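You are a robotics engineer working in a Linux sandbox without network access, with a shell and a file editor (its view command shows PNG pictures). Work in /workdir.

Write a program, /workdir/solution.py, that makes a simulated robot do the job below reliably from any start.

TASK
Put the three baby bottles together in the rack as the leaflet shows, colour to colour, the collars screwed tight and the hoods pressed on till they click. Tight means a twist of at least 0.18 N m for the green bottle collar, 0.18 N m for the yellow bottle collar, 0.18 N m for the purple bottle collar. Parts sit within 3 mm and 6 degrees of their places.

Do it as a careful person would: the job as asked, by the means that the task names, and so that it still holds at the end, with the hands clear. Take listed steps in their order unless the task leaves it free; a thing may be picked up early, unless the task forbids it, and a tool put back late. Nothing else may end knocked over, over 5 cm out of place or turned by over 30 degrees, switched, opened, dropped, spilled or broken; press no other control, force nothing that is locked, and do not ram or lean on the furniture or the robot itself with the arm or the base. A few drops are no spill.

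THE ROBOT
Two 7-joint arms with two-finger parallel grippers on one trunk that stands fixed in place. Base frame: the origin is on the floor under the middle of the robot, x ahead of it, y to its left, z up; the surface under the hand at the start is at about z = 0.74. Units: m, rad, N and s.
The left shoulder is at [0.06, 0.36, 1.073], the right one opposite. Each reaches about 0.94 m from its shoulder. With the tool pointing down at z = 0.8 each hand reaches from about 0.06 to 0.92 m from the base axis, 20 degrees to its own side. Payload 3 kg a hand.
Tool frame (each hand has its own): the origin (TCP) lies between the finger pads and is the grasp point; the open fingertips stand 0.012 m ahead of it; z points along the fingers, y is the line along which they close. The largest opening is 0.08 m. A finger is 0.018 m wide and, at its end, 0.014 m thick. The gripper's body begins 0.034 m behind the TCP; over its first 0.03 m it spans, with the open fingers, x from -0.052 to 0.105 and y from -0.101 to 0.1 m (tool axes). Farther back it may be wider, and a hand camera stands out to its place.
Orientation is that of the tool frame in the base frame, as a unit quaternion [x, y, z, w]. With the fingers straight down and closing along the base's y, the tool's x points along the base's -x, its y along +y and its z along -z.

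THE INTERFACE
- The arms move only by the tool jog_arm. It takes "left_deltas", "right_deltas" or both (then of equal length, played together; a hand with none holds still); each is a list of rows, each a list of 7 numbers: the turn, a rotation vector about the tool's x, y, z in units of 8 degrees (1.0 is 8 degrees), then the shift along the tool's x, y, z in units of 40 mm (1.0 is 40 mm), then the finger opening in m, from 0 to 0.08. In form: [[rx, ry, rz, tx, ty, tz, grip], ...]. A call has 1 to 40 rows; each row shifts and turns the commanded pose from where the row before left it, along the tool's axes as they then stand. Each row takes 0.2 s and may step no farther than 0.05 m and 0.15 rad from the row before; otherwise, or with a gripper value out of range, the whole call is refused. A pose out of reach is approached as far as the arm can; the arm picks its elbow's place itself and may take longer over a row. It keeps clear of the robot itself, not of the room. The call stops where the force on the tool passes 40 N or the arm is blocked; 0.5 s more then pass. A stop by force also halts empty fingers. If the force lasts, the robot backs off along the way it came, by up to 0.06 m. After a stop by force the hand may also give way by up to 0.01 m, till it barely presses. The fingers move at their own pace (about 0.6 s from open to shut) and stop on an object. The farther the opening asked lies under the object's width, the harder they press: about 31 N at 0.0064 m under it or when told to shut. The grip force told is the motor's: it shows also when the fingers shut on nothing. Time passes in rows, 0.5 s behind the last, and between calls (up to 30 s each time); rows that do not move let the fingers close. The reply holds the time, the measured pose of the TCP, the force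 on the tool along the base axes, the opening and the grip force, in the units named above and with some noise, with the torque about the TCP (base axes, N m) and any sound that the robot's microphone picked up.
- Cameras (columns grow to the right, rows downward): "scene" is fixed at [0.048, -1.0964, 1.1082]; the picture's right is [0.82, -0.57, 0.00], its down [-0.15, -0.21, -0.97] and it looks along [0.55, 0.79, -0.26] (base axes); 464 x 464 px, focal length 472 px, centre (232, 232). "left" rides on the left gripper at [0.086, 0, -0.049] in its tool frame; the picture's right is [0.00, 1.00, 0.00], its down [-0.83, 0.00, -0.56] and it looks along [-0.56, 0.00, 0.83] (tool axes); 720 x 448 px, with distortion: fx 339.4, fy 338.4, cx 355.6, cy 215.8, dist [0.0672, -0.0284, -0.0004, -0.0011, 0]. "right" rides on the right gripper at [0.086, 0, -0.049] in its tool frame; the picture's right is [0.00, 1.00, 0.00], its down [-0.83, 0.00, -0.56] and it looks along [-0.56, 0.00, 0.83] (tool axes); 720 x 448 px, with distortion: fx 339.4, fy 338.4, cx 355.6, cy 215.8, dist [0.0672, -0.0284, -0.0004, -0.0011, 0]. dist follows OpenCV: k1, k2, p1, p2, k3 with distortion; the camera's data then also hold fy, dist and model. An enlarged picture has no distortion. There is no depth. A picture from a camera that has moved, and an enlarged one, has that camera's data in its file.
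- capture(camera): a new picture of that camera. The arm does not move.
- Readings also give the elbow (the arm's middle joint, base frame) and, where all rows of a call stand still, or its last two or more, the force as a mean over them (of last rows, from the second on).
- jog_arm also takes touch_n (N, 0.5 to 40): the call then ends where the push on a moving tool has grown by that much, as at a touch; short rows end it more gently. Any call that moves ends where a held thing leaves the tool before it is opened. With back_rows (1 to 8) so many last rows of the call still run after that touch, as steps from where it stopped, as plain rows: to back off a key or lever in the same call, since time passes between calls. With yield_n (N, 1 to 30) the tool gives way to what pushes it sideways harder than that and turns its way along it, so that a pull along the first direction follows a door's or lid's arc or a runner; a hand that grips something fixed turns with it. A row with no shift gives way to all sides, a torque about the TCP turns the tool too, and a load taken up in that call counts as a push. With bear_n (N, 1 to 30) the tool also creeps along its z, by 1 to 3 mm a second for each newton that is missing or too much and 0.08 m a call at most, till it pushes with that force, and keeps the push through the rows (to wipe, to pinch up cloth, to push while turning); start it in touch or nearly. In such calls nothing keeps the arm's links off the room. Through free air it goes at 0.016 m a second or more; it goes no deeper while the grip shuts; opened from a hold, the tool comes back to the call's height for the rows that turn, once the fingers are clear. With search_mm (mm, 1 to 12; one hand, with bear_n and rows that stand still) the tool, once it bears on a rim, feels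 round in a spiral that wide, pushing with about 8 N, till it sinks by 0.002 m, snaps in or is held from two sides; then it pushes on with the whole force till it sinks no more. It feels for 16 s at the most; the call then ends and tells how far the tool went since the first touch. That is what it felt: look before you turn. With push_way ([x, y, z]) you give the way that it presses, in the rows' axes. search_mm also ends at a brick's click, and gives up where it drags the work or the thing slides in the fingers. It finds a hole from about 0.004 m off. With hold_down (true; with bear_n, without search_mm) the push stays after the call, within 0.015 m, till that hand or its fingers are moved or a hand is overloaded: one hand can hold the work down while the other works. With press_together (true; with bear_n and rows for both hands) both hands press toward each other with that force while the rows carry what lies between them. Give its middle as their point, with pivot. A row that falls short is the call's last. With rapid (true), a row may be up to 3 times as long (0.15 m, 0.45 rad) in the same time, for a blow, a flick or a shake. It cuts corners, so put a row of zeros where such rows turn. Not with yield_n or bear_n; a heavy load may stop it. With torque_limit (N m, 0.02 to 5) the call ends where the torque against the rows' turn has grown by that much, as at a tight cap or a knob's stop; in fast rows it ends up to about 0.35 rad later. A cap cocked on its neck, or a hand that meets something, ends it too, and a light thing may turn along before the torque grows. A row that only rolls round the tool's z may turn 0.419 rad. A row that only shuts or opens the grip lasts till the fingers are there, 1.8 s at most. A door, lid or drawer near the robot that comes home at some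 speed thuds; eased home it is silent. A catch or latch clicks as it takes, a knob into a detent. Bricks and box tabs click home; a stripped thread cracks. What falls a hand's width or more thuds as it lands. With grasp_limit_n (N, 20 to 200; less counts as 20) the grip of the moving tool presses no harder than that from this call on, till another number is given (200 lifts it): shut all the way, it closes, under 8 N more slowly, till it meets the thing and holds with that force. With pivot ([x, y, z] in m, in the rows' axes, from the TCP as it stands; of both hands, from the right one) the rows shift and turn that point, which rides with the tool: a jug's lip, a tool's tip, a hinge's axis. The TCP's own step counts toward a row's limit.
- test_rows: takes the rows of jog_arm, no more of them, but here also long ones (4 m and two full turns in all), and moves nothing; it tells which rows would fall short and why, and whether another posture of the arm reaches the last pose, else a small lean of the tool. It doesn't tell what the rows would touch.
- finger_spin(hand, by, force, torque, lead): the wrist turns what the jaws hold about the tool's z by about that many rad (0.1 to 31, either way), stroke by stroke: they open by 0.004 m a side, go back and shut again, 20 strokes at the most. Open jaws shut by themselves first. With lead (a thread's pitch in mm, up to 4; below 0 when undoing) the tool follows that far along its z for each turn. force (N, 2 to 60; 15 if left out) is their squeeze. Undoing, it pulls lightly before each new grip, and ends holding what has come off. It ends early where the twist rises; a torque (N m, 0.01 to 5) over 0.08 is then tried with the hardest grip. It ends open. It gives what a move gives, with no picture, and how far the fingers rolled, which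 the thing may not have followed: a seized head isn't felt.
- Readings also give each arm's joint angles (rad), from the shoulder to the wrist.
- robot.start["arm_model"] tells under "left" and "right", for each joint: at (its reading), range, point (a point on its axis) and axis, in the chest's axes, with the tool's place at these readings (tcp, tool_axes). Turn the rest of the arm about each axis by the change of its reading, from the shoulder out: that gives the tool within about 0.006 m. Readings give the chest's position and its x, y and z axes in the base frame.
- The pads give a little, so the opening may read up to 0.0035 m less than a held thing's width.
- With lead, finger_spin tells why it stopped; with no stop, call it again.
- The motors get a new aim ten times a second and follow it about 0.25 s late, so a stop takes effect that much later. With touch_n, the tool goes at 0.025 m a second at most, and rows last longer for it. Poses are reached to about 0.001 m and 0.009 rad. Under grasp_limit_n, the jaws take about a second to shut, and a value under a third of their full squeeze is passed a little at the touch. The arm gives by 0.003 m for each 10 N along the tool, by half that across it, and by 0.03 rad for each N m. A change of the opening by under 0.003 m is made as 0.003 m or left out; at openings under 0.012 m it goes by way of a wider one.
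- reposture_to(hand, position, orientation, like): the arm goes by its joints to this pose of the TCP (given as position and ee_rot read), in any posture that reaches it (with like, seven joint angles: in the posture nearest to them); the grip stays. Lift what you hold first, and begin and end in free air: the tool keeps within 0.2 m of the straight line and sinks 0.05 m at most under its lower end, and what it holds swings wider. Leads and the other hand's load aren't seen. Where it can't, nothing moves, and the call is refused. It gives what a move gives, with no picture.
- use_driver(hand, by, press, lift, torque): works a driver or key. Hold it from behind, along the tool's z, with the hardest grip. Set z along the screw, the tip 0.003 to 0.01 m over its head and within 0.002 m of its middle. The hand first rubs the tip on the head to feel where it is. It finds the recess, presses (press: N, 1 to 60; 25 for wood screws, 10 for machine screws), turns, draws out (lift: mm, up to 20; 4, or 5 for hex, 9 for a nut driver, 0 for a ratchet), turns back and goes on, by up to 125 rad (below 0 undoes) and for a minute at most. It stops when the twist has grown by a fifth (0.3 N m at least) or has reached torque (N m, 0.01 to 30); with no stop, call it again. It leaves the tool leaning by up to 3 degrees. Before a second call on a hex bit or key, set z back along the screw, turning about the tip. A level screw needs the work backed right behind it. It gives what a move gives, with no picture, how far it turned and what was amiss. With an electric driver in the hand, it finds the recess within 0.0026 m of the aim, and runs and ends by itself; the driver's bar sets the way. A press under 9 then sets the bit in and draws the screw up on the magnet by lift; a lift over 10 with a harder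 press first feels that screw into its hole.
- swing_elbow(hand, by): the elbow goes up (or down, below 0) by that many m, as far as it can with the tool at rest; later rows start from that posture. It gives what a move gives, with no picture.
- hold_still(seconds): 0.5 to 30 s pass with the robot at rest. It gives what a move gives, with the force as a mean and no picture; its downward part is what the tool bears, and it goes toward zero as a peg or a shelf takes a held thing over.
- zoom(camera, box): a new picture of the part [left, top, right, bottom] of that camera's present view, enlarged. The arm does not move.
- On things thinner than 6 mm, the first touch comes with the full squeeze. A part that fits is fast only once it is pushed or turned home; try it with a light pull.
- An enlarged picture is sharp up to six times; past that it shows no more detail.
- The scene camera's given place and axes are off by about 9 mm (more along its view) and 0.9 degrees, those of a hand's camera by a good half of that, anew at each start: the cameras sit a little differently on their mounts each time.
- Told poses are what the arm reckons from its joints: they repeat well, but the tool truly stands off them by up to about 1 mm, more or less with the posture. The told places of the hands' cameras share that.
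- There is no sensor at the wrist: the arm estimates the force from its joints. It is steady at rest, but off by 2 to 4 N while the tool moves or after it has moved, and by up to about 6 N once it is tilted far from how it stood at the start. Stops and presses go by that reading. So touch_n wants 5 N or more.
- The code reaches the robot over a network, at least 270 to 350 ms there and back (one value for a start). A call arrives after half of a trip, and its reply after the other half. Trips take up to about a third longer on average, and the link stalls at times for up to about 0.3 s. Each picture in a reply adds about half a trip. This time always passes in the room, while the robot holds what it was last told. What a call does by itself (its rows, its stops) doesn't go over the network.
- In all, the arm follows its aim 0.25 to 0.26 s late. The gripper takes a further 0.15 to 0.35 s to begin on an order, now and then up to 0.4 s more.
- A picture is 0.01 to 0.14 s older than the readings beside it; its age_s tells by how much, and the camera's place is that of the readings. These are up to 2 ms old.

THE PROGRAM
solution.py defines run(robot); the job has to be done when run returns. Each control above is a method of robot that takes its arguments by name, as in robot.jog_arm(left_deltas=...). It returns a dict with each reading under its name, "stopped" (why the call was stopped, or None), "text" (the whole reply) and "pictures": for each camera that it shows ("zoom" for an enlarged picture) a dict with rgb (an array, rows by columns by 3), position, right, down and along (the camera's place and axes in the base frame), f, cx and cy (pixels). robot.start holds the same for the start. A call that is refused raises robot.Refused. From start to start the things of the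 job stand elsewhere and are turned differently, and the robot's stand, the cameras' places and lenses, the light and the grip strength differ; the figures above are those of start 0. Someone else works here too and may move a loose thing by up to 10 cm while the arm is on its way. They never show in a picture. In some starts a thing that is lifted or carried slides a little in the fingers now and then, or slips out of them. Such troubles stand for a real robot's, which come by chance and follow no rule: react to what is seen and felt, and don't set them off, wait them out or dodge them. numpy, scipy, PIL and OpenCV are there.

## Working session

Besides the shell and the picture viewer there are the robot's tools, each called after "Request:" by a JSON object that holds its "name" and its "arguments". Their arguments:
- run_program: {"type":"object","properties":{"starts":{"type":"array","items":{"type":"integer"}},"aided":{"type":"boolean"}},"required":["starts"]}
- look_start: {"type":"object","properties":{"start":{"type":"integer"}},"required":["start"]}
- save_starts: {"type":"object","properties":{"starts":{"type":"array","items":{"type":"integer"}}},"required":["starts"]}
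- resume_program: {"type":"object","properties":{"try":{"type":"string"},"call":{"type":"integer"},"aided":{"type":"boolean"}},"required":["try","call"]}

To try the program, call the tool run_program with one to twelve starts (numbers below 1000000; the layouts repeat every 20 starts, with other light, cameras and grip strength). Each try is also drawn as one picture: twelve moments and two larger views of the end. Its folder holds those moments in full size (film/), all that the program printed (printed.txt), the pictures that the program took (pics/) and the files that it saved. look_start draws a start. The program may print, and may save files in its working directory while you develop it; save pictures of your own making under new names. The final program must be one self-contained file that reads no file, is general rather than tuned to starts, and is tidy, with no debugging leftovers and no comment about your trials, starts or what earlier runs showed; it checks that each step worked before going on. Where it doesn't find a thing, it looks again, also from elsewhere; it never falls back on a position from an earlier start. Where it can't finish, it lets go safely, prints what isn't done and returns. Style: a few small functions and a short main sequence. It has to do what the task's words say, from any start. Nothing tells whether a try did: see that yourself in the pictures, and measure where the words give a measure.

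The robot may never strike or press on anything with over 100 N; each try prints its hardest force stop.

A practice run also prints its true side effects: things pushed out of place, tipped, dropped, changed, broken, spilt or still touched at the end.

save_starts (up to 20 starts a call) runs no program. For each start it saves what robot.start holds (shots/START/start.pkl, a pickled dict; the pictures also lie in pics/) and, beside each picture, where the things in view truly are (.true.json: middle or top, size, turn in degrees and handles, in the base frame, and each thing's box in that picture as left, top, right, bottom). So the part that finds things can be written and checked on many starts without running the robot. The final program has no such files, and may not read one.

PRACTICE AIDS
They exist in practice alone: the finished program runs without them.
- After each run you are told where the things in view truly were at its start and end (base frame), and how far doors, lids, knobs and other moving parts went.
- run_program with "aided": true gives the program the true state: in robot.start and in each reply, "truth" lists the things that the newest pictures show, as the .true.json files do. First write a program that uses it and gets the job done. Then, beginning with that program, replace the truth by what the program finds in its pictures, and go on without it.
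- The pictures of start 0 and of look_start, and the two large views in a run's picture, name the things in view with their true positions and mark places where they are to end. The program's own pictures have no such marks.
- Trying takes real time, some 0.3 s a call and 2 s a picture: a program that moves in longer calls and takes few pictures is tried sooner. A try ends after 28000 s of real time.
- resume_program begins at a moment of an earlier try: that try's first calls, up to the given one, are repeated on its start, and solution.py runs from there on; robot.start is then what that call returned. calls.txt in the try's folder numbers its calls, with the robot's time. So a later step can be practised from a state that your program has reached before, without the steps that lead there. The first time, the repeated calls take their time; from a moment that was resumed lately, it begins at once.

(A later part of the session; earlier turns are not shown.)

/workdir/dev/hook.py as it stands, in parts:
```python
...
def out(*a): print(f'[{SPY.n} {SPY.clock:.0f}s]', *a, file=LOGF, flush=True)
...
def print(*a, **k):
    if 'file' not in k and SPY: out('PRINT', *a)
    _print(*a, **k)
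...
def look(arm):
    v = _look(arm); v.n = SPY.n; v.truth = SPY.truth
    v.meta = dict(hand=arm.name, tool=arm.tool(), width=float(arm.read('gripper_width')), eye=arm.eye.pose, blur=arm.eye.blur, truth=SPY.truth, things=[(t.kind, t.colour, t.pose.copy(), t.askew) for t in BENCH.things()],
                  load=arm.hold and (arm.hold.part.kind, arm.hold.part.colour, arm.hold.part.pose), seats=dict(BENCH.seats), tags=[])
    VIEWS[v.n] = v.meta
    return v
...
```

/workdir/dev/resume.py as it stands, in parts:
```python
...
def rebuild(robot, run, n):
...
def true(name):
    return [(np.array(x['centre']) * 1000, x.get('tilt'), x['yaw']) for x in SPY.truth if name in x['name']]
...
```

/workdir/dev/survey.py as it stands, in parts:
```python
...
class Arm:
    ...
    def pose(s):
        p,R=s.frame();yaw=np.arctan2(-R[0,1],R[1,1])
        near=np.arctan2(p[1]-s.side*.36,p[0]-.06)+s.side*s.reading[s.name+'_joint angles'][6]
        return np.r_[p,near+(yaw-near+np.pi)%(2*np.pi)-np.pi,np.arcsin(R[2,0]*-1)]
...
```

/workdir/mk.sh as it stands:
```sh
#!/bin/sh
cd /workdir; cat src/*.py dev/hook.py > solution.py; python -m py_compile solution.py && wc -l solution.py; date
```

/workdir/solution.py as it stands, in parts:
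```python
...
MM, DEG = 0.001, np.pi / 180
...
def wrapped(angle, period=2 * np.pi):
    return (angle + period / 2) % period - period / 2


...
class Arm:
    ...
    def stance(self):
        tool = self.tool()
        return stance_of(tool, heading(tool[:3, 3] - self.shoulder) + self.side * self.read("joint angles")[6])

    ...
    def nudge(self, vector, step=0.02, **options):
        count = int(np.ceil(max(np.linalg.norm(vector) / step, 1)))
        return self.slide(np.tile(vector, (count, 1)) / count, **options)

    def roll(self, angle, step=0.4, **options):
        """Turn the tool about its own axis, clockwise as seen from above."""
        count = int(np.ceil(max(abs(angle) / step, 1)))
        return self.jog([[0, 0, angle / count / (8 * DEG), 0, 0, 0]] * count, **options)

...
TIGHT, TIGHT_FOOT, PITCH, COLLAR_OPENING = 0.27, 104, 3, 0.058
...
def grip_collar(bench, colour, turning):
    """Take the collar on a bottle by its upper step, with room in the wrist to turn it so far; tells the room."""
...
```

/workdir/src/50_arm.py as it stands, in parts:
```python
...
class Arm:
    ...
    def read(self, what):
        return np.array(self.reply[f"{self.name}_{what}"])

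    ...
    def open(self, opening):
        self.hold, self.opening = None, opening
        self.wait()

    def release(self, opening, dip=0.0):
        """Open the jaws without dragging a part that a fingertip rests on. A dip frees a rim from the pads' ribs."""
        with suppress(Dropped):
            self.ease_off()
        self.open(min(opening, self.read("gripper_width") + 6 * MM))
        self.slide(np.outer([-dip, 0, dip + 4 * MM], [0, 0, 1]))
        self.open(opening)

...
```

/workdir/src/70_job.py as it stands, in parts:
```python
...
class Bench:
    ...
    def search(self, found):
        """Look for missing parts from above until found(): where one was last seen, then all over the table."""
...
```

```bash
cd /workdir && cat > dev/sm.py <<'E'
import sys,re,glob,numpy as np
for d in sorted(glob.glob(f'/workdir/runs/{sys.argv[1]}_*')):
    try: L=open(d+'/log.txt').read().split('\n')
    except FileNotFoundError: print(d,'no log');continue
    tw=[round(np.mean([float(x) for x in m.group(1).split()])) for l in L if 'stroke' in l for m in [re.search(r'turned \S+ \[([^\]]+)\]',l)] if m]
    print('==',d[14:],'twists',tw,'passes',sum('passed' in l for l in L),'tests',sum('  test' in l for l in L),'retry',sum(' depth ' in l for l in L)-15,[l for l in L if 'end real' in l])
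    for l in L:
        if re.search('PRINT|SHORT|SLID|Traceback|Error|ASKEW',l) or ('STOP' in l and 'touch [' not in l): print('  ',l[:int(sys.argv[2]) if len(sys.argv)>2 else 150])
E
./mk.sh
```

```text
1628 solution.py
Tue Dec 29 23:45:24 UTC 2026
```

Request:
{"name": "run_program", "arguments": {"starts": [100,101,103,105,106,107,109,112], "aided": true}}

```text
start 100: the program ran to its end; ended at 1783 s after 1029 calls; force stops 1, the hardest at 40 N; side effects: none; picture: runs/035_start100/film.png
truly, at the start (base frame, m): green banded baby bottle middle [0.663, 0.317, 0.799], turned 114.0 degrees; green handle ring middle [0.586, 0.069, 0.765], turned 171.0 degrees; vent straw middle [0.346, -0.535, 0.752], turned -177.0 degrees; bottle teat middle [0.445, -0.115, 0.759], turned 170.0 degrees; yellow banded baby bottle middle [0.787, 0.221, 0.799], turned 149.0 degrees; yellow handle ring middle [0.404, 0.239, 0.765], turned 3.0 degrees; vent straw middle [0.734, -0.488, 0.752], turned 50.0 degrees; bottle teat middle [0.359, -0.359, 0.759], turned -69.0 degrees; purple banded baby bottle middle [0.45, 0.024, 0.799], turned -173.0 degrees; purple handle ring middle [0.41, 0.13, 0.765], turned -25.0 degrees; vent straw middle [0.437, -0.444, 0.752], turned 165.0 degrees; bottle teat middle [0.48, -0.278, 0.759], turned 55.0 degrees; green bottle collar middle [0.358, -0.093, 0.75], turned 122.0 degrees; green bottle hood middle [0.635, -0.678, 0.764], turned 49.0 degrees; yellow bottle collar middle [0.606, 0.181, 0.75], turned 172.0 degrees; yellow bottle hood middle [0.464, -0.561, 0.764], turned 70.0 degrees
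truly, at the end (base frame, m): green banded baby bottle middle [0.592, -0.073, 0.807], turned 20.0 degrees; green handle ring middle [0.592, -0.073, 0.827], turned 153.0 degrees; vent straw middle [0.592, -0.074, 0.83], turned -60.0 degrees; bottle teat middle [0.591, -0.199, 0.887], turned -50.0 degrees; yellow banded baby bottle middle [0.591, -0.199, 0.807], turned -9.0 degrees; yellow handle ring middle [0.591, -0.198, 0.827], turned -90.0 degrees; vent straw middle [0.592, -0.324, 0.83], turned -36.0 degrees; purple banded baby bottle middle [0.592, -0.324, 0.807], turned -27.0 degrees; purple handle ring middle [0.593, -0.324, 0.827], turned -89.0 degrees; vent straw middle [0.591, -0.199, 0.83], turned 177.0 degrees; bottle teat middle [0.592, -0.074, 0.887], turned -79.0 degrees; green bottle collar middle [0.592, -0.073, 0.862], turned 143.0 degrees; green bottle hood middle [0.635, -0.678, 0.764], turned 49.0 degrees; yellow bottle collar middle [0.591, -0.199, 0.862], turned 178.0 degrees; yellow bottle hood middle [0.591, -0.199, 0.888], turned 105.0 degrees; purple bottle collar middle [0.592, -0.324, 0.862], turned -51.0 degrees
Trouble: the jaws didn't get hold of the green collar
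Trouble: the green collar doesn't get tight
Trouble: the green collar doesn't sit in its place
Trouble: the green collar doesn't sit in its place
Trouble: the green collar doesn't sit in its place
Trouble: the green collar doesn't sit in its place
Trouble: the green collar doesn't sit in its place
Trouble: the green collar doesn't sit in its place
Trouble: the green collar doesn't sit in its place
Trouble: the green collar doesn't sit in its place
Trouble: the green collar doesn't sit in its place
Trouble: the green collar doesn't sit in its place
Trouble: the green collar doesn't sit in its place
Trouble: the green collar doesn't sit in its place
Not done: the green bottle, from its collar on

start 101: the program ran to its end; ended at 2794 s after 1508 calls; force stops 2, the hardest at 64 N; side effects: none; picture: runs/035_start101/film.png
truly, at the start (base frame, m): green banded baby bottle middle [0.547, 0.135, 0.799], turned -55.0 degrees; green handle ring middle [0.461, -0.048, 0.765], turned 105.0 degrees; vent straw middle [0.373, -0.646, 0.752], turned -159.0 degrees; bottle teat middle [0.368, 0.073, 0.759], turned 45.0 degrees; yellow banded baby bottle middle [0.718, 0.256, 0.799], turned 34.0 degrees; yellow handle ring middle [0.425, 0.152, 0.765], turned 171.0 degrees; vent straw middle [0.416, -0.373, 0.752], turned 58.0 degrees; bottle teat middle [0.531, -0.428, 0.759], turned 163.0 degrees; purple banded baby bottle middle [0.752, 0.063, 0.799], turned 119.0 degrees; purple handle ring middle [0.56, 0.263, 0.765], turned -168.0 degrees; vent straw middle [0.52, -0.535, 0.752], turned -170.0 degrees; bottle teat middle [0.414, -0.31, 0.759], turned 18.0 degrees; green bottle collar middle [0.381, -0.5, 0.75], turned 37.0 degrees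; green bottle hood middle [0.384, -0.234, 0.764], turned -43.0 degrees; yellow bottle collar middle [0.363, -0.15, 0.75], turned -131.0 degrees; yellow bottle hood middle [0.583, -0.68, 0.764], turned 146.0 degrees
truly, at the end (base frame, m): green banded baby bottle middle [0.59, -0.075, 0.807], turned -66.0 degrees; green handle ring middle [0.589, -0.075, 0.827], turned 123.0 degrees; vent straw middle [0.59, -0.199, 0.83], turned 37.0 degrees; bottle teat middle [0.591, -0.324, 0.887], turned -133.0 degrees; yellow banded baby bottle middle [0.589, -0.2, 0.807], turned -35.0 degrees; yellow handle ring middle [0.59, -0.199, 0.827], turned -166.0 degrees; vent straw middle [0.589, -0.075, 0.83], turned 116.0 degrees; bottle teat middle [0.59, -0.199, 0.887], turned 49.0 degrees; purple banded baby bottle middle [0.59, -0.324, 0.807], turned 2.0 degrees; purple handle ring middle [0.591, -0.324, 0.827], turned 147.0 degrees; vent straw middle [0.59, -0.325, 0.83], turned -10.0 degrees; bottle teat middle [0.589, -0.074, 0.887], turned 103.0 degrees; green bottle collar middle [0.59, -0.075, 0.862], turned -15.0 degrees; green bottle hood middle [0.384, -0.234, 0.764], turned -43.0 degrees; yellow bottle collar middle [0.589, -0.2, 0.862], turned -53.0 degrees; yellow bottle hood middle [0.583, -0.68, 0.764], turned 146.0 degrees
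Trouble: the green collar doesn't get tight
Trouble: the green collar doesn't sit in its place
Trouble: the green collar doesn't sit in its place
Trouble: the green collar doesn't sit in its place
Trouble: the green collar doesn't sit in its place
Trouble: the yellow collar doesn't get tight
Trouble: the yellow collar doesn't sit in its place
Trouble: the yellow collar doesn't sit in its place
Trouble: the yellow collar doesn't sit in its place
Trouble: the yellow collar doesn't sit in its place
Trouble: the purple collar doesn't get tight
Trouble: the purple collar doesn't sit in its place
Trouble: the purple collar doesn't sit in its place
Trouble: the purple collar doesn't sit in its place
Trouble: the purple collar can't be gripped to turn it
Trouble: the green collar doesn't sit in its place
Trouble: the green collar doesn't sit in its place
Trouble: the green collar doesn't sit in its place
Trouble: the green collar doesn't sit in its place
Trouble: the green collar doesn't sit in its place
Trouble: the yellow collar doesn't sit in its place
Trouble: the yellow collar doesn't sit in its place
Trouble: the yellow collar doesn't sit in its place
Trouble: the yellow collar doesn't sit in its place
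Trouble: the yellow collar doesn't sit in its place
Trouble: the purple collar doesn't sit in its place
Trouble: the purple collar doesn't sit in its place
Trouble: the purple collar doesn't sit in its place
Trouble: the purple collar doesn't sit in its place
Trouble: the purple collar doesn't sit in its place
Trouble: the green collar doesn't sit in its place
Trouble: the green collar doesn't sit in its place
Trouble: the green collar doesn't sit in its place
Trouble: the green collar doesn't sit in its place
Trouble: the yellow collar doesn't sit in its place
Trouble: the yellow collar doesn't sit in its place
Trouble: the yellow collar doesn't sit in its place
Trouble: the yellow collar doesn't sit in its place
Trouble: the purple collar doesn't sit in its place
Trouble: the purple collar doesn't sit in its place
Trouble: the purple collar doesn't sit in its place
Trouble: the purple collar doesn't sit in its place
Not done: the green bottle, from its collar on
Not done: the yellow bottle, from its collar on
Not done: the purple bottle, from its collar on

start 103: the program ran to its end; ended at 1668 s after 926 calls; force stops 0; side effects: none; picture: runs/035_start103/film.png
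truly, at the start (base frame, m): green banded baby bottle middle [0.596, 0.122, 0.799], turned 49.0 degrees; green handle ring middle [0.471, 0.035, 0.765], turned 4.0 degrees; vent straw middle [0.486, -0.455, 0.752], turned 81.0 degrees; bottle teat middle [0.444, -0.358, 0.759], turned -74.0 degrees; yellow banded baby bottle middle [0.592, 0.265, 0.799], turned 21.0 degrees; yellow handle ring middle [0.415, 0.207, 0.765], turned 0.0 degrees; vent straw middle [0.408, -0.465, 0.752], turned -178.0 degrees; bottle teat middle [0.355, -0.013, 0.759], turned 129.0 degrees; purple banded baby bottle middle [0.489, 0.301, 0.799], turned -42.0 degrees; purple handle ring middle [0.374, 0.136, 0.765], turned 1.0 degrees; vent straw middle [0.552, -0.649, 0.752], turned 50.0 degrees; bottle teat middle [0.38, -0.208, 0.759], turned 5.0 degrees; green bottle collar middle [0.487, -0.229, 0.75], turned -139.0 degrees; green bottle hood middle [0.721, -0.552, 0.764], turned -13.0 degrees; yellow bottle collar middle [0.484, -0.05, 0.75], turned -130.0 degrees; yellow bottle hood middle [0.694, -0.469, 0.764], turned 77.0 degrees
truly, at the end (base frame, m): green banded baby bottle middle [0.591, -0.074, 0.807], turned -120.0 degrees; green handle ring middle [0.591, -0.075, 0.827], turned -90.0 degrees; vent straw middle [0.591, -0.198, 0.83], turned -94.0 degrees; bottle teat middle [0.591, -0.198, 0.887], turned 46.0 degrees; yellow banded baby bottle middle [0.59, -0.198, 0.807], turned -165.0 degrees; yellow handle ring middle [0.591, -0.198, 0.827], turned 92.0 degrees; vent straw middle [0.59, -0.324, 0.83], turned 119.0 degrees; bottle teat middle [0.59, -0.324, 0.887], turned -115.0 degrees; purple banded baby bottle middle [0.59, -0.324, 0.807], turned 71.0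 degrees; purple handle ring middle [0.59, -0.324, 0.827], turned -90.0 degrees; vent straw middle [0.591, -0.075, 0.83], turned -89.0 degrees; bottle teat middle [0.59, -0.075, 0.887], turned 151.0 degrees; green bottle collar middle [0.59, -0.074, 0.862], turned -114.0 degrees; green bottle hood middle [0.59, -0.074, 0.888], turned 15.0 degrees; yellow bottle collar middle [0.59, -0.198, 0.862], turned 143.0 degrees; yellow bottle hood middle [0.59, -0.198, 0.888], turned 63.0 degrees
Trouble: the right arm fell short
Trouble: the blue straw left the fingers
Trouble: the jaws didn't get hold of the purple hood
Trouble: the jaws didn't get hold of the purple hood
Trouble: the jaws didn't get hold of the purple hood
Trouble: the jaws didn't get hold of the purple hood
Trouble: the jaws didn't get hold of the purple hood
Trouble: the jaws didn't get hold of the purple hood
Trouble: the jaws didn't get hold of the purple hood
Trouble: the jaws didn't get hold of the purple hood
Trouble: the jaws didn't get hold of the purple hood
Trouble: the jaws didn't get hold of the purple hood
Trouble: the jaws didn't get hold of the purple hood
Trouble: the jaws didn't get hold of the purple hood
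Trouble: the jaws didn't get hold of the purple hood
Trouble: the jaws didn't get hold of the purple hood
Not done: the purple bottle, from its hood on

start 105: the program ran to its end; ended at 1596 s after 859 calls; force stops 0; side effects: none; picture: runs/035_start105/film.png
truly, at the start (base frame, m): green banded baby bottle middle [0.667, 0.236, 0.799], turned -157.0 degrees; green handle ring middle [0.516, 0.133, 0.765], turned -171.0 degrees; vent straw middle [0.818, -0.385, 0.752], turned -102.0 degrees; bottle teat middle [0.541, 0.019, 0.759], turned 72.0 degrees; yellow banded baby bottle middle [0.845, 0.292, 0.799], turned -19.0 degrees; yellow handle ring middle [0.559, 0.361, 0.765], turned -11.0 degrees; vent straw middle [0.522, -0.274, 0.752], turned 111.0 degrees; bottle teat middle [0.513, -0.119, 0.759], turned 180.0 degrees; purple banded baby bottle middle [0.688, 0.331, 0.799], turned 84.0 degrees; purple handle ring middle [0.43, 0.242, 0.765], turned -105.0 degrees; vent straw middle [0.566, -0.404, 0.752], turned -140.0 degrees; bottle teat middle [0.505, -0.182, 0.759], turned 88.0 degrees; green bottle collar middle [0.419, -0.199, 0.75], turned -169.0 degrees; green bottle hood middle [0.441, -0.308, 0.764], turned -86.0 degrees; yellow bottle collar middle [0.393, 0.034, 0.75], turned -169.0 degrees; yellow bottle hood middle [0.458, -0.525, 0.764], turned -86.0 degrees
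truly, at the end (base frame, m): green banded baby bottle middle [0.642, 0.077, 0.807], turned -2.0 degrees; green handle ring middle [0.642, 0.077, 0.827], turned 91.0 degrees; vent straw middle [0.641, -0.048, 0.83], turned -92.0 degrees; bottle teat middle [0.641, -0.048, 0.887], turned -97.0 degrees; yellow banded baby bottle middle [0.641, -0.048, 0.807], turned 149.0 degrees; yellow handle ring middle [0.641, -0.048, 0.827], turned -90.0 degrees; vent straw middle [0.641, 0.077, 0.83], turned -104.0 degrees; purple banded baby bottle middle [0.642, -0.173, 0.807], turned -116.0 degrees; purple handle ring middle [0.642, -0.174, 0.827], turned 93.0 degrees; vent straw middle [0.642, -0.174, 0.83], turned -157.0 degrees; green bottle collar middle [0.642, 0.077, 0.862], turned 155.0 degrees; green bottle hood middle [0.642, 0.077, 0.888], turned -135.0 degrees; yellow bottle collar middle [0.641, -0.048, 0.862], turned -161.0 degrees; yellow bottle hood middle [0.477, -0.041, 0.764], turned -108.0 degrees; purple bottle collar middle [0.642, -0.173, 0.862], turned -37.0 degrees; purple bottle hood middle [0.642, -0.173, 0.888], turned 133.0 degrees
Trouble: the blue straw left the fingers
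Trouble: something is in the way of the blue straw
Trouble: the yellow hood left the fingers
Trouble: something is in the way of the yellow hood
Trouble: something is in the way of the yellow hood
Trouble: something is in the way of the yellow hood
Trouble: something is in the way of the yellow hood
Trouble: something is in the way of the yellow hood
Trouble: something is in the way of the yellow hood
Trouble: something is in the way of the yellow hood
Trouble: something is in the way of the yellow hood
Trouble: something is in the way of the yellow hood
Trouble: something is in the way of the yellow hood
Trouble: something is in the way of the yellow hood
Trouble: something is in the way of the yellow hood
Not done: the yellow bottle, from its hood on

start 106: the program ran to its end; ended at 1358 s after 768 calls; force stops 2, the hardest at 40 N; side effects: none; picture: runs/035_start106/film.png
truly, at the start (base frame, m): green banded baby bottle middle [0.72, 0.154, 0.799], turned -92.0 degrees; green handle ring middle [0.606, 0.189, 0.765], turned -140.0 degrees; vent straw middle [0.601, -0.637, 0.752], turned -8.0 degrees; bottle teat middle [0.502, -0.003, 0.759], turned 92.0 degrees; yellow banded baby bottle middle [0.797, 0.197, 0.799], turned 96.0 degrees; yellow handle ring middle [0.461, 0.225, 0.765], turned 72.0 degrees; vent straw middle [0.703, -0.586, 0.752], turned 91.0 degrees; bottle teat middle [0.391, -0.405, 0.759], turned -153.0 degrees; purple banded baby bottle middle [0.646, 0.301, 0.799], turned -140.0 degrees; purple handle ring middle [0.539, 0.37, 0.765], turned 95.0 degrees; vent straw middle [0.52, -0.589, 0.752], turned -135.0 degrees; bottle teat middle [0.493, -0.27, 0.759], turned 95.0 degrees; green bottle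 collar middle [0.436, -0.077, 0.75], turned 42.0 degrees; green bottle hood middle [0.479, -0.428, 0.764], turned 180.0 degrees; yellow bottle collar middle [0.355, -0.066, 0.75], turned 177.0 degrees; yellow bottle hood middle [0.422, -0.209, 0.764], turned 163.0 degrees
truly, at the end (base frame, m): green banded baby bottle middle [0.591, -0.023, 0.807], turned 69.0 degrees; green handle ring middle [0.591, -0.024, 0.827], turned 91.0 degrees; bottle teat middle [0.592, -0.275, 0.887], turned -106.0 degrees; yellow banded baby bottle middle [0.59, -0.148, 0.807], turned -102.0 degrees; yellow handle ring middle [0.59, -0.148, 0.827], turned -89.0 degrees; vent straw middle [0.591, -0.149, 0.83], turned -106.0 degrees; purple banded baby bottle middle [0.592, -0.274, 0.807], turned 20.0 degrees; purple handle ring middle [0.592, -0.274, 0.827], turned 90.0 degrees; vent straw middle [0.592, -0.275, 0.83], turned -47.0 degrees; green bottle hood middle [0.591, -0.023, 0.888], turned -150.0 degrees; yellow bottle collar middle [0.59, -0.148, 0.862], turned 180.0 degrees; yellow bottle hood middle [0.59, -0.148, 0.888], turned -165.0 degrees; purple bottle collar middle [0.592, -0.274, 0.862], turned -163.0 degrees; purple bottle hood middle [0.592, -0.274, 0.888], turned 152.0 degrees
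Trouble: the blue straw left the fingers

start 107: the program ran to its end; ended at 1421 s after 784 calls; force stops 0; side effects: none; picture: runs/035_start107/film.png
truly, at the start (base frame, m): green banded baby bottle middle [0.716, 0.18, 0.799], turned -114.0 degrees; green handle ring middle [0.565, -0.036, 0.765], turned 89.0 degrees; vent straw middle [0.894, -0.583, 0.752], turned -98.0 degrees; bottle teat middle [0.641, -0.261, 0.759], turned 111.0 degrees; yellow banded baby bottle middle [0.855, 0.101, 0.799], turned -22.0 degrees; yellow handle ring middle [0.652, 0.348, 0.765], turned -142.0 degrees; vent straw middle [0.65, -0.502, 0.752], turned 55.0 degrees; bottle teat middle [0.573, 0.075, 0.759], turned -45.0 degrees; purple banded baby bottle middle [0.821, 0.226, 0.799], turned -86.0 degrees; purple handle ring middle [0.6, 0.163, 0.765], turned 21.0 degrees; vent straw middle [0.546, -0.267, 0.752], turned 18.0 degrees; bottle teat middle [0.677, -0.399, 0.759], turned -142.0 degrees; green bottle collar middle [0.478, -0.4, 0.75], turned -84.0 degrees; green bottle hood middle [0.909, -0.485, 0.764], turned 145.0 degrees; yellow bottle collar middle [0.638, -0.16, 0.75], turned 127.0 degrees; yellow bottle hood middle [0.557, -0.382, 0.764], turned 136.0 degrees
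truly, at the end (base frame, m): green banded baby bottle middle [0.741, -0.024, 0.807], turned 88.0 degrees; green handle ring middle [0.742, -0.024, 0.827], turned -90.0 degrees; vent straw middle [0.741, -0.024, 0.83], turned -26.0 degrees; bottle teat middle [0.74, -0.149, 0.887], turned -88.0 degrees; yellow banded baby bottle middle [0.74, -0.15, 0.807], turned 170.0 degrees; yellow handle ring middle [0.74, -0.15, 0.827], turned -89.0 degrees; vent straw middle [0.74, -0.15, 0.83], turned -90.0 degrees; bottle teat middle [0.74, -0.024, 0.887], turned 94.0 degrees; purple banded baby bottle middle [0.741, -0.273, 0.807], turned 116.0 degrees; purple handle ring middle [0.741, -0.273, 0.827], turned -90.0 degrees; vent straw middle [0.74, -0.273, 0.83], turned -83.0 degrees; bottle teat middle [0.74, -0.273, 0.887], turned 17.0 degrees; green bottle collar middle [0.741, -0.024, 0.862], turned -63.0 degrees; green bottle hood middle [0.741, -0.024, 0.888], turned 135.0 degrees; yellow bottle collar middle [0.74, -0.15, 0.862], turned 157.0 degrees; yellow bottle hood middle [0.74, -0.15, 0.888], turned 165.0 degrees
Trouble: the yellow ring isn't where it was

start 109: the program ran to its end; ended at 1325 s after 785 calls; force stops 0; side effects: none; picture: runs/035_start109/film.png
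truly, at the start (base frame, m): green banded baby bottle middle [0.846, 0.135, 0.799], turned 159.0 degrees; green handle ring middle [0.602, 0.035, 0.765], turned -2.0 degrees; vent straw middle [0.539, -0.614, 0.752], turned -131.0 degrees; bottle teat middle [0.622, -0.064, 0.759], turned -92.0 degrees; yellow banded baby bottle middle [0.708, 0.031, 0.799], turned -21.0 degrees; yellow handle ring middle [0.602, 0.185, 0.765], turned 177.0 degrees; vent straw middle [0.839, -0.66, 0.752], turned -98.0 degrees; bottle teat middle [0.494, -0.2, 0.759], turned -101.0 degrees; purple banded baby bottle middle [0.752, 0.126, 0.799], turned 147.0 degrees; purple handle ring middle [0.671, 0.313, 0.765], turned -173.0 degrees; vent straw middle [0.662, -0.55, 0.752], turned 26.0 degrees; bottle teat middle [0.497, -0.517, 0.759], turned -89.0 degrees; green bottle collar middle [0.524, -0.405, 0.75], turned -161.0 degrees; green bottle hood middle [0.63, -0.325, 0.764], turned 25.0 degrees; yellow bottle collar middle [0.501, 0.124, 0.75], turned 25.0 degrees; yellow bottle hood middle [0.807, -0.505, 0.764], turned 53.0 degrees
truly, at the end (base frame, m): green banded baby bottle middle [0.741, -0.074, 0.807], turned -10.0 degrees; green handle ring middle [0.741, -0.074, 0.827], turned -90.0 degrees; vent straw middle [0.741, -0.2, 0.83], turned -158.0 degrees; bottle teat middle [0.741, -0.199, 0.887], turned 61.0 degrees; yellow banded baby bottle middle [0.741, -0.199, 0.807], turned -178.0 degrees; yellow handle ring middle [0.741, -0.199, 0.827], turned 90.0 degrees; vent straw middle [0.741, -0.074, 0.83], turned 9.0 degrees; purple banded baby bottle middle [0.742, -0.324, 0.807], turned -16.0 degrees; purple handle ring middle [0.742, -0.325, 0.827], turned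 91.0 degrees; vent straw middle [0.743, -0.324, 0.83], turned -80.0 degrees; green bottle collar middle [0.741, -0.074, 0.862], turned -134.0 degrees; green bottle hood middle [0.741, -0.074, 0.888], turned 15.0 degrees; yellow bottle collar middle [0.741, -0.199, 0.862], turned 41.0 degrees; yellow bottle hood middle [0.741, -0.199, 0.888], turned 81.0 degrees; purple bottle collar middle [0.742, -0.324, 0.862], turned 125.0 degrees; purple bottle hood middle [0.742, -0.324, 0.888], turned -54.0 degrees
Trouble: the blue straw left the fingers
Trouble: the beige teat left the fingers

start 112: the program ran to its end; ended at 1280 s after 725 calls; force stops 0; side effects: none; picture: runs/035_start112/film.png
truly, at the start (base frame, m): green banded baby bottle middle [0.595, 0.269, 0.799], turned 115.0 degrees; green handle ring middle [0.579, 0.093, 0.765], turned 0.0 degrees; vent straw middle [0.56, -0.672, 0.752], turned 125.0 degrees; bottle teat middle [0.462, 0.103, 0.759], turned -21.0 degrees; yellow banded baby bottle middle [0.698, 0.166, 0.799], turned -149.0 degrees; yellow handle ring middle [0.481, 0.316, 0.765], turned -158.0 degrees; vent straw middle [0.639, -0.498, 0.752], turned 180.0 degrees; bottle teat middle [0.557, -0.226, 0.759], turned -129.0 degrees; purple banded baby bottle middle [0.836, 0.283, 0.799], turned 152.0 degrees; purple handle ring middle [0.541, 0.181, 0.765], turned 7.0 degrees; vent straw middle [0.748, -0.616, 0.752], turned -129.0 degrees; bottle teat middle [0.437, -0.158, 0.759], turned 172.0 degrees; green bottle collar middle [0.487, -0.232, 0.75], turned -102.0 degrees; green bottle hood middle [0.57, -0.49, 0.764], turned 56.0 degrees; yellow bottle collar middle [0.591, 0.021, 0.75], turned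 -174.0 degrees; yellow bottle hood middle [0.501, -0.396, 0.764], turned 173.0 degrees
truly, at the end (base frame, m): green banded baby bottle middle [0.691, -0.023, 0.807], turned -44.0 degrees; green handle ring middle [0.692, -0.023, 0.827], turned -90.0 degrees; vent straw middle [0.691, -0.023, 0.83], turned -111.0 degrees; bottle teat middle [0.691, -0.274, 0.887], turned 109.0 degrees; yellow banded baby bottle middle [0.692, -0.148, 0.807], turned 41.0 degrees; yellow handle ring middle [0.691, -0.148, 0.827], turned 90.0 degrees; vent straw middle [0.692, -0.148, 0.83], turned -167.0 degrees; bottle teat middle [0.691, -0.023, 0.887], turned 18.0 degrees; purple banded baby bottle middle [0.691, -0.274, 0.807], turned -16.0 degrees; purple handle ring middle [0.691, -0.275, 0.827], turned -89.0 degrees; vent straw middle [0.691, -0.274, 0.83], turned -82.0 degrees; bottle teat middle [0.692, -0.148, 0.887], turned -38.0 degrees; green bottle collar middle [0.691, -0.023, 0.862], turned -138.0 degrees; green bottle hood middle [0.691, -0.023, 0.888], turned 86.0 degrees; yellow bottle collar middle [0.692, -0.148, 0.862], turned -120.0 degrees; yellow bottle hood middle [0.692, -0.148, 0.888], turned -158.0 degrees
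```

```bash
cd /workdir
python dev/sm.py 035 130 | grep -v "doesn't sit\|in the way of the yellow\|hold of the purple"; grep -h "stroke" runs/035_start101/log.txt | head -14 | cut -c1-170;  grep -h "stroke green" runs/035_start100/log.txt | cut -c1-170
```

```text
== 035_start100 twists [14, 20, 23, 26, 20, 24, 37, 37] passes 5 tests 9 retry 14 ['[1029 1783s] end real 3820 cpu 40']
   [212 378s] grip SLID blue straw [-0.8 -0.   1.3] lean -5.7 sup 0.43/1.00 pic 212 err [ 4.3  0.  -1. ] tilt 5.5/2 | before err [ 0.
   [383 662s] PRINT Trouble: the jaws didn't get hold of the green collar
   [530 907s]   STOP stopped in row 14 (right hand): the force on the tool passed its limit at 40 N (the readings are from after the 
   [565 958s] PRINT Trouble: the green collar doesn't get tight
   [1029 1783s] PRINT Not done: the green bottle, from its collar on
== 035_start101 twists [0, -5, 16, -2, 0, 0, -9, 16, 20, 3, 12, 0] passes 8 tests 1 retry 45 ['[1508 2794s] end real 7171 cpu 51']
   [245 452s] grip SLID blue straw [-1.  -0.   1.5] lean 0.4 sup 0.85/0.99 pic 245 err [ 0.7 -1.   0.3] tilt 0.0/1 | before err [-0.9
   [326 603s] grip SLID blue straw [-0.7  0.   1.7] lean 0.9 sup 0.87/0.99 pic 326 err [ 1.2  0.5 -1.4] tilt 0.6/0 | before err [ 0.3
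   [429 792s]   STOP stopped in row 14 (right hand): the force on the tool passed its limit at 64 N (the readings are from after the 
   [520 939s]   STOP stopped in row 9 (right hand): the force on the tool passed its limit at 40 N (the readings are from after the s
   [574 1020s] PRINT Trouble: the green collar doesn't get tight
   [802 1427s] PRINT Trouble: the yellow collar doesn't get tight
   [1033 1833s] PRINT Trouble: the purple collar doesn't get tight
   [1101 1965s] PRINT Trouble: the purple collar can't be gripped to turn it
   [1508 2794s] PRINT Not done: the green bottle, from its collar on
   [1508 2794s] PRINT Not done: the yellow bottle, from its collar on
   [1508 2794s] PRINT Not done: the purple bottle, from its collar on
== 035_start103 twists [42, 63, 53] passes 3 tests 22 retry 0 ['[926 1667s] end real 2266 cpu 56']
   [225 430s]   SHORT right goal [ 415.  -412.9  821.8] [-99.4  30.3   0. ] at [ 436.6 -179.2  819.5] [-36.1  15.5  -0.1] [2.005, -1.
   [225 430s] PRINT Trouble: the right arm fell short
   [258 489s] PRINT Trouble: the blue straw left the fingers
   [926 1667s] PRINT Not done: the purple bottle, from its hood on
== 035_start105 twists [53, 53, 53] passes 8 tests 0 retry 0 ['[859 1596s] end real 2219 cpu 55']
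   [294 532s]   STOP stopped in row 14 (right hand): the held thing left the tool [] {} [0.5611, -0.2646, 0.8879] [0.8, -0.7, -2.3] 0
   [294 532s] PRINT Trouble: the blue straw left the fingers
   [306 560s] PRINT Trouble: something is in the way of the blue straw
   [392 723s]   STOP stopped in row 1 (right hand): the held thing left the tool [] {'grasp_limit_n': 200} [0.5046, -0.1815, 0.756] [
   [394 726s]   STOP stopped in row 1 (right hand): the held thing left the tool [] {} [0.5047, -0.1812, 0.7581] [0.5, -0.7, -1.5] 0.
   [415 760s]   STOP stopped in row 1 (right hand): the held thing left the tool [] {'grasp_limit_n': 200} [0.5415, 0.0203, 0.7558] [
   [438 797s]   STOP stopped in row 1 (right hand): the held thing left the tool [] {'grasp_limit_n': 200} [0.513, -0.1176, 0.7561] [
   [465 841s] grip SLID green collar [-0.   0.   4.6] lean 0.0 sup 1.00/1.00 pic 465 err [-0.7  0.3  0.1] tilt 0.3/0 | before err [-0
   [748 1338s]   STOP stopped in row 10 (right hand): the held thing left the tool ['heard: thud'] {} [0.5707, -0.2338, 0.9339] [1.6,
   [748 1338s] PRINT Trouble: the yellow hood left the fingers
   [764 1372s] picked yellow hood ASKEW right [ 430.4 -220.6  780.6] [-55.2   6.5   1.3] slant 0 open 66 cost 0.5 w 44.9
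   [768 1379s] passed yellow hood ASKEW right [480.9 -39.7 781.4] [-0.2 -0.  -0. ] slant -0 open 66 cost 0.5 w 44.7
   [859 1596s] PRINT Not done: the yellow bottle, from its hood on
== 035_start106 twists [32, 48, 38] passes 9 tests 7 retry 0 ['[768 1358s] end real 2147 cpu 50']
   [272 492s] grip SLID blue straw [-0.8  0.   1.3] lean -2.7 sup 0.89/1.00 pic 272 err [ 3.3 -0.2 -1. ] tilt 2.5/1 | before err [ 0.
   [349 628s]   STOP stopped in row 3 (right hand): the held thing left the tool [] {} [0.5724, -0.6872, 0.786] [-2.1, -0.5, -3.2] 0.
   [349 628s] PRINT Trouble: the blue straw left the fingers
   [370 670s] grip SLID blue straw [ 1.4 -0.  -0.4] lean 1.4 sup 0.94/1.00 pic 370 err [-0.8 -1.2 -0.6] tilt 1.5/1 | before err [0.1 
   [505 912s]   STOP stopped in row 9 (right hand): the force on the tool passed its limit at 40 N (the readings are from after the s
   [642 1158s]   STOP stopped in row 14 (right hand): the force on the tool passed its limit at 40 N (the readings are from after the
== 035_start107 twists [44, 35, 44] passes 7 tests 1 retry 0 ['[784 1421s] end real 2202 cpu 51']
   [199 388s] PRINT Trouble: the yellow ring isn't where it was
== 035_start109 twists [33, 34, 48] passes 5 tests 10 retry 1 ['[785 1324s] end real 2098 cpu 43']
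   [23 53s]   SHORT right goal [ 766.4 -439.  1120. ] [-70. -15.   0.] at [ 749.3 -515.9 1118.4] [ 14.  -14.7   0.1] [-0.138, 0.946, 
   [332 569s]   STOP stopped in row 3 (right hand): the held thing left the tool [] {} [0.607, -0.6461, 0.7853] [-1.9, -0.1, 0.6] 0.0
   [332 569s] PRINT Trouble: the blue straw left the fingers
   [370 632s]   STOP stopped in row 1 (right hand): the held thing left the tool [] {'grasp_limit_n': 200} [0.6235, -0.0626, 0.7559] 
   [372 634s] PRINT Trouble: the beige teat left the fingers
   [388 663s]   STOP stopped in row 1 (right hand): the held thing left the tool [] {'grasp_limit_n': 200} [0.4986, -0.5163, 0.7562] 
   [411 701s]   STOP stopped in row 1 (right hand): the held thing left the tool [] {'grasp_limit_n': 200} [0.6236, -0.0623, 0.7561] 
   [435 740s]   STOP stopped in row 1 (right hand): the held thing left the tool [] {'grasp_limit_n': 200} [0.4953, -0.1993, 0.7556] 
== 035_start112 twists [42, 47, 54] passes 5 tests 0 retry 1 ['[725 1279s] end real 2021 cpu 35']
   [187 352s] grip SLID yellow ring [ 0.  -0.   1.8] lean 0.0 sup 0.63/0.94 pic 187 err [ 0.3  0.2 -0. ] tilt 0.3/0 yaw 89.5/-91.0 | 
[429 792s] stroke green turned 278 [] left 4.7 [589.1 -73.4 882.5] [1.  2.8 0.8] w 42.1
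[438 810s] stroke green turned 294 [] left 2.2 [590.1 -75.1 878.4] [1.  1.2 7.3] w 41.0
[448 830s] stroke green turned 293 [] left 0.0 [590.4 -75.8 877.2] [0.6 0.9 9.7] w 41.4
[467 855s] stroke green turned 85 [  2.   7.   6.   7.  -7. -10.  -4.] left 0.0 [591.4 -74.  874.5] [ 0.2  2.2 20.1] w 41.4
[478 875s] stroke green turned 293 [] left 0.0 [590.9 -75.9 875.2] [ 0.7  1.2 12.8] w 42.1
[497 900s] stroke green turned 84 [ 12.  23. -12.  -5. -13. -24. -18.] left 0.0 [590.8 -74.6 874.4] [ 0.1  0.4 21.7] w 41.0
[508 921s] stroke green turned 292 [] left 0.0 [591.4 -74.7 874.7] [ 1.2  3.2 16.1] w 42.1
[527 947s] stroke green turned 82 [-1.  4. 12. 43. 28.  1. 24.] left 0.0 [591.9 -75.3 874.4] [-4.8 -3.9 22.4] w 41.0
[538 967s] stroke green turned 291 [] left 0.0 [591.1 -74.5 874.2] [ 1.1  1.7 20.9] w 41.8
[558 994s] stroke green turned 84 [ -6.  -2.  -1.  -3. -12.  -9.  21.] left 0.0 [591.8 -75.  874.3] [ 0.9 -1.5 25.7] w 41.0
[568 1013s] stroke green turned 292 [] left 0.0 [590.8 -74.4 874.4] [-0.7  0.5 20.3] w 41.0
[658 1200s] stroke yellow turned 304 [] left 4.5 [ 589.6 -200.5  880.8] [1.9 1.2 1.8] w 41.0
[667 1220s] stroke yellow turned 303 [] left 1.9 [ 590.2 -200.4  879.3] [1.4 1.6 8.1] w 41.0
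[677 1239s] stroke yellow turned 302 [] left 0.0 [ 590.4 -200.1  876.3] [0.5 1.3 8.6] w 41.0
[418 733s] stroke green turned 305 [] left 4.5 [590.  -74.1 882. ] [-0.5  0.4 14. ] w 41.1
[428 752s] stroke green turned 304 [] left 1.9 [590.9 -73.9 879.3] [-0.8  1.  13.5] w 41.6
[438 771s] stroke green turned 304 [] left 0.0 [590.5 -73.6 876. ] [-0.8 -0.2 11.7] w 41.1
[457 796s] stroke green turned 85 [ 9. 12. 16. 24. 16.  6. 14.] left 0.0 [590.7 -72.9 874.8] [-3.8 -0.8 23.2] w 41.9
[468 816s] stroke green turned 305 [] left 0.0 [590.8 -74.7 875.3] [-0.7 -1.6 17. ] w 41.3
[487 840s] stroke green turned 85 [25. 26. 42. 17. 33.  3. -4.] left 0.0 [591.5 -73.7 874.8] [-4.3 -2.2 21.6] w 41.1
[498 860s] stroke green turned 304 [] left 0.0 [591.3 -75.1 874.8] [-1.2 -4.5 19.8] w 42.4
[518 886s] stroke green turned 84 [32. 28. 42. 38. -5. 14. 14.] left 0.0 [591.7 -72.  875. ] [-0.7  1.8 20.1] w 41.6
[530 907s] stroke green turned 300 [] left 0.0 [591.9 -73.5 876.6] [0.4 1.1 4.5] w 42.4
[548 931s] stroke green turned 84 [22. 42. 24. 28. 45. 12.  9.] left 0.0 [591.7 -73.8 874.8] [-1.4 -2.1 20. ] w 41.9
[560 952s] stroke green turned 304 [] left 0.0 [591.1 -73.9 874.8] [-3.  -3.2 23.4] w 41.3
```

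```bash
cd /workdir && cat > /tmp/x.py <<'E'
def _run(robot):
    b = rebuild(robot, '035_start101', 438); arm = b.fitter; arm.opening = 0
    collar = b.stacks['green'][-1]; seat = b.seats['green']; collar.pose[2, 3] = seat[2, 3] + 106 * MM
    out(seat[:3, 3] * 1000, [str(t) for t in b.stacks['green']])
    def rel():
        arm.look(); c, t = true('green bottle collar')[0], true('green banded')[0]
        return 'rel %.0f bottle %.0f tilt %s collar %s' % (wrapped((c[2] - t[2]) * DEG) / DEG, t[2], t[1], c[0])
    def press(F):
        for _ in range(4):
            d = F - arm.read('ft_force')[2]
            if abs(d) > 2: arm.nudge([0, 0, -np.clip(d / 3000, -.003, .003)])
    def steps(tag, n, step):
        R = []
        for _ in range(n):
            arm.roll(step * DEG); R.append([*arm.read('ft_force'), *arm.read('moment') * 100])
        R = np.array(R); out(tag, 'Mz', R[:, 5].round().astype(int), 'mean', R.mean(0), 'p', arm.read('position') * 1000, 'yaw %.0f' % (arm.stance()[3] / DEG), rel())
    def regrip(): arm.release(COLLAR_OPENING); grip_collar(b, 'green', 2 * np.pi)
    arm.release(COLLAR_OPENING); arm.roll(-280 * DEG)
    steps('rest', 6, 0); steps('free', 14, 5); steps('free', 8, 20); steps('rest', 6, 0); steps('back', 8, -5)
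    grip_collar(b, 'green', 2 * np.pi); steps('gripped', 4, 0)
    for k in range(5): press(5); steps('5N', 3, 18)
    collar.pose[2, 3] = seat[2, 3] + 104 * MM
    regrip()
    for F in (5, 9, 13, 18, 24):
        press(F); steps(f'{F}N', 11, 5)
    regrip(); press(22); steps('22N still', 5, 0)
    for side in range(6):
        arm.nudge([0, -1.2 * MM * (side > 0), 0]); press(22); steps(f'side {side}', 9, 5)
    arm.release(COLLAR_OPENING); arm.roll(-100 * DEG); steps('free', 14, 5)
E
cat src/*.py dev/hook.py dev/resume.py /tmp/x.py > solution.py; python -m py_compile solution.py
```

```text
(no output)
```

Request:
{"name": "resume_program", "arguments": {"try": "035_start101", "call": 438, "aided": true}}

```text
start 101: the program ran to its end; ended at 1096 s after 270 calls; force stops 1, the hardest at 64 N; side effects: none; picture: runs/036_start101/film.png
truly, at the start (base frame, m): green banded baby bottle middle [0.547, 0.135, 0.799], turned -55.0 degrees; green handle ring middle [0.461, -0.048, 0.765], turned 105.0 degrees; vent straw middle [0.373, -0.646, 0.752], turned -159.0 degrees; bottle teat middle [0.368, 0.073, 0.759], turned 45.0 degrees; yellow banded baby bottle middle [0.718, 0.256, 0.799], turned 34.0 degrees; yellow handle ring middle [0.425, 0.152, 0.765], turned 171.0 degrees; vent straw middle [0.416, -0.373, 0.752], turned 58.0 degrees; bottle teat middle [0.531, -0.428, 0.759], turned 163.0 degrees; purple banded baby bottle middle [0.752, 0.063, 0.799], turned 119.0 degrees; purple handle ring middle [0.56, 0.263, 0.765], turned -168.0 degrees; vent straw middle [0.52, -0.535, 0.752], turned -170.0 degrees; bottle teat middle [0.414, -0.31, 0.759], turned 18.0 degrees; green bottle collar middle [0.381, -0.5, 0.75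], turned 37.0 degrees; green bottle hood middle [0.384, -0.234, 0.764], turned -43.0 degrees; yellow bottle collar middle [0.363, -0.15, 0.75], turned -131.0 degrees; yellow bottle hood middle [0.583, -0.68, 0.764], turned 146.0 degrees
truly, at the end (base frame, m): green banded baby bottle middle [0.592, -0.076, 0.807], turned 73.0 degrees; green handle ring middle [0.591, -0.077, 0.827], turned -96.0 degrees; vent straw middle [0.59, -0.201, 0.83], turned 118.0 degrees; bottle teat middle [0.589, -0.325, 0.887], turned -10.0 degrees; yellow banded baby bottle middle [0.591, -0.201, 0.807], turned 42.0 degrees; yellow handle ring middle [0.591, -0.202, 0.827], turned -90.0 degrees; vent straw middle [0.592, -0.076, 0.83], turned -111.0 degrees; bottle teat middle [0.59, -0.201, 0.887], turned 132.0 degrees; purple banded baby bottle middle [0.59, -0.325, 0.807], turned 127.0 degrees; purple handle ring middle [0.591, -0.325, 0.827], turned -90.0 degrees; vent straw middle [0.59, -0.325, 0.83], turned 111.0 degrees; bottle teat middle [0.592, -0.076, 0.887], turned -132.0 degrees; green bottle collar middle [0.592, -0.076, 0.862], turned 151.0 degrees; green bottle hood middle [0.384, -0.234, 0.764], turned -43.0 degrees; yellow bottle collar middle [0.363, -0.15, 0.75], turned -131.0 degrees; yellow bottle hood middle [0.583, -0.68, 0.764], turned 146.0 degrees
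```

```bash
cd /workdir; sed 's/\[[0-9]* [0-9]*s\]//; s/  */ /g' runs/036_start101/log.txt | cut -c1-230
```

```text
 [590.6 -75.5 748. ] ['green bottle', 'green ring', 'blue straw', 'beige teat', 'green collar']
 rest Mz [-16 -15 -15 -15 -15 -14] mean [ 1.2 0.2 0.6 6.7 10.5 -15. ] p [590.4 -75.2 882. ] yaw 212 rel -3 bottle -110 tilt 0 collar [590. -75. 864.]
 free Mz [ -5 -7 -31 -17 -20 -8 -17 -29 -29 -25 -22 -27 -24 -23] mean [ 1.1 1.2 1.2 -10.7 16.7 -20.3] p [590.2 -75.1 881.9] yaw 142 rel -3 bottle -110 tilt 0 collar [590. -75. 864.]
 free Mz [-19 -27 -12 -13 -24 -8 -12 -14] mean [ 0.9 1.1 1. -8.5 12.5 -16.1] p [590.6 -75.7 882.3] yaw -19 rel -3 bottle -110 tilt 0 collar [590. -75. 864.]
 rest Mz [-16 -16 -18 -17 -17 -17] mean [ 0.7 0.5 1.1 -6.7 12.8 -16.8] p [590.4 -75.2 882.1] yaw -18 rel -3 bottle -110 tilt 0 collar [590. -75. 864.]
 back Mz [-20 -15 -24 -14 -26 -32 -23 -11] mean [ 1.1 0.8 1. -11.1 13. -20.6] p [590.2 -75. 881.7] yaw 22 rel -3 bottle -110 tilt 0 collar [590. -75. 864.]
 gripped Mz [-16 -17 -18 -17] mean [ 1.9 1.8 1.1 -18. 19.2 -17. ] p [590.6 -75.4 881.3] yaw 225 rel -3 bottle -110 tilt 0 collar [590. -75. 864.]
 5N Mz [-24 -25 -23] mean [ 1.4 0.5 4.4 -17. 14.7 -24. ] p [590.3 -75.3 881. ] yaw 171 rel -55 bottle -112 tilt 0 collar [590. -75. 864.]
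 5N Mz [-18 -31 -13] mean [ 1.2 0.8 6.7 -16. 21.3 -20.7] p [590.1 -75.1 880.3] yaw 117 rel -109 bottle -112 tilt 0 collar [590. -75. 863.]
 5N Mz [-22 -22 -21] mean [ 1.1 0.7 4.6 -5.3 10.3 -21.7] p [589.8 -75.5 879.7] yaw 63 rel -156 bottle -119 tilt 0 collar [590. -75. 863.]
 5N Mz [-16 -18 -21] mean [ 0.9 0.9 4.2 -8.3 21. -18.3] p [589.8 -75.3 879.3] yaw 9 rel 179 bottle -149 tilt 0 collar [590. -75. 862.]
 5N Mz [ 3 -14 -24] mean [ 1. 1.7 4.8 -5. 15. -11.7] p [590. -75. 879.3] yaw -45 rel 168 bottle 169 tilt 0 collar [590. -75. 862.]
 5N Mz [ -5 -9 -28 -20 -27 -20 -14 -6 -14 -18 -13] mean [ 1.9 0.7 4. -23.8 11. -15.8] p [591.1 -75.8 878.8] yaw 170 rel 166 bottle 115 tilt 1 collar [590. -76. 863.]
 9N Mz [-22 -26 -25 -28 -29 -26 -8 -25 -3 -20 -4] mean [ 1.4 -0.3 9.2 -20.1 34. -19.6] p [590.4 -75.9 877.8] yaw 115 rel 123 bottle 103 tilt 1 collar [590. -74. 862.]
 13N Mz [-22 -7 5 -11 -4 -28 -10 -12 -11 -7 -13] mean [ 0.1 0.4 9.2 -3.9 28.5 -10.9] p [590. -74.8 877.5] yaw 61 rel 115 bottle 56 tilt 0 collar [591. -73. 861.]
 18N Mz [ -3 -14 -1 14 3 -15 4 5 -6 3 -24] mean [-1.5 0.7 15.6 -9.8 19.5 -3.1] p [590.8 -74.1 876.3] yaw 6 rel 81 bottle 35 tilt 1 collar [592. -74. 861.]
 24N Mz [ 30 59 42 7 21 5 17 -3 -10 -10 8] mean [ -1.8 1. 23.9 -14.7 21.8 15.1] p [592.1 -73.9 874.7] yaw -49 rel 78 bottle -18 tilt 0 collar [593. -75. 860.]
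 22N still Mz [-15 -13 -14 -13 -14] mean [ 0.4 -0.2 20.2 3. 8. -13.8] p [591.5 -75. 876. ] yaw 225 rel 79 bottle -18 tilt 0 collar [592. -75. 861.]
 side 0 Mz [ -9 -11 -3 7 8 -4 -6 0 -1] mean [ 1. 1.5 18.6 -14.2 17.4 -2.1] p [591.8 -75. 875. ] yaw 180 rel 78 bottle -62 tilt 0 collar [592. -75. 861.]
 side 1 Mz [-15 -9 2 -14 -18 -1 3 -9 4] mean [ 1.5 0.1 22.6 -23.6 17.3 -6.3] p [592.1 -75.5 874.9] yaw 136 rel 79 bottle -107 tilt 0 collar [592. -76. 861.]
 side 2 Mz [24 16 19 5 27 31 -6 13 22] mean [ 3.6 2.8 21.5 -22.6 28.8 16.8] p [592.2 -75.6 875. ] yaw 92 rel 78 bottle -151 tilt 0 collar [592. -76. 861.]
 side 3 Mz [35 26 15 31 21 8 4 24 14] mean [ 3.8 3.9 21.6 -11.6 26.1 19.8] p [592.8 -76. 875. ] yaw 46 rel 78 bottle 164 tilt 1 collar [592. -77. 861.]
 side 4 Mz [ 21 18 -10 45 39 16 13 7 14] mean [ 3.7 5.5 22.1 -8. 16.4 18.1] p [592.7 -77.2 875. ] yaw 1 rel 79 bottle 119 tilt 0 collar [592. -77. 861.]
 side 5 Mz [23 0 -6 29 19 16 16 -4 33] mean [ 2.8 5.1 21.7 -4.1 22.7 14. ] p [592.4 -77.9 875. ] yaw -43 rel 79 bottle 74 tilt 1 collar [592. -77. 861.]
 free Mz [-13 -31 -23 -7 -10 -15 -16 -23 -27 -27 -28 -18 -20 -9] mean [ 1.5 1.1 1.1 -7.4 19.8 -19.1] p [591.1 -81.4 879.6] yaw -15 rel 78 bottle 73 tilt 0 collar [592. -76. 862.]
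 end real 1177 cpu 3
```

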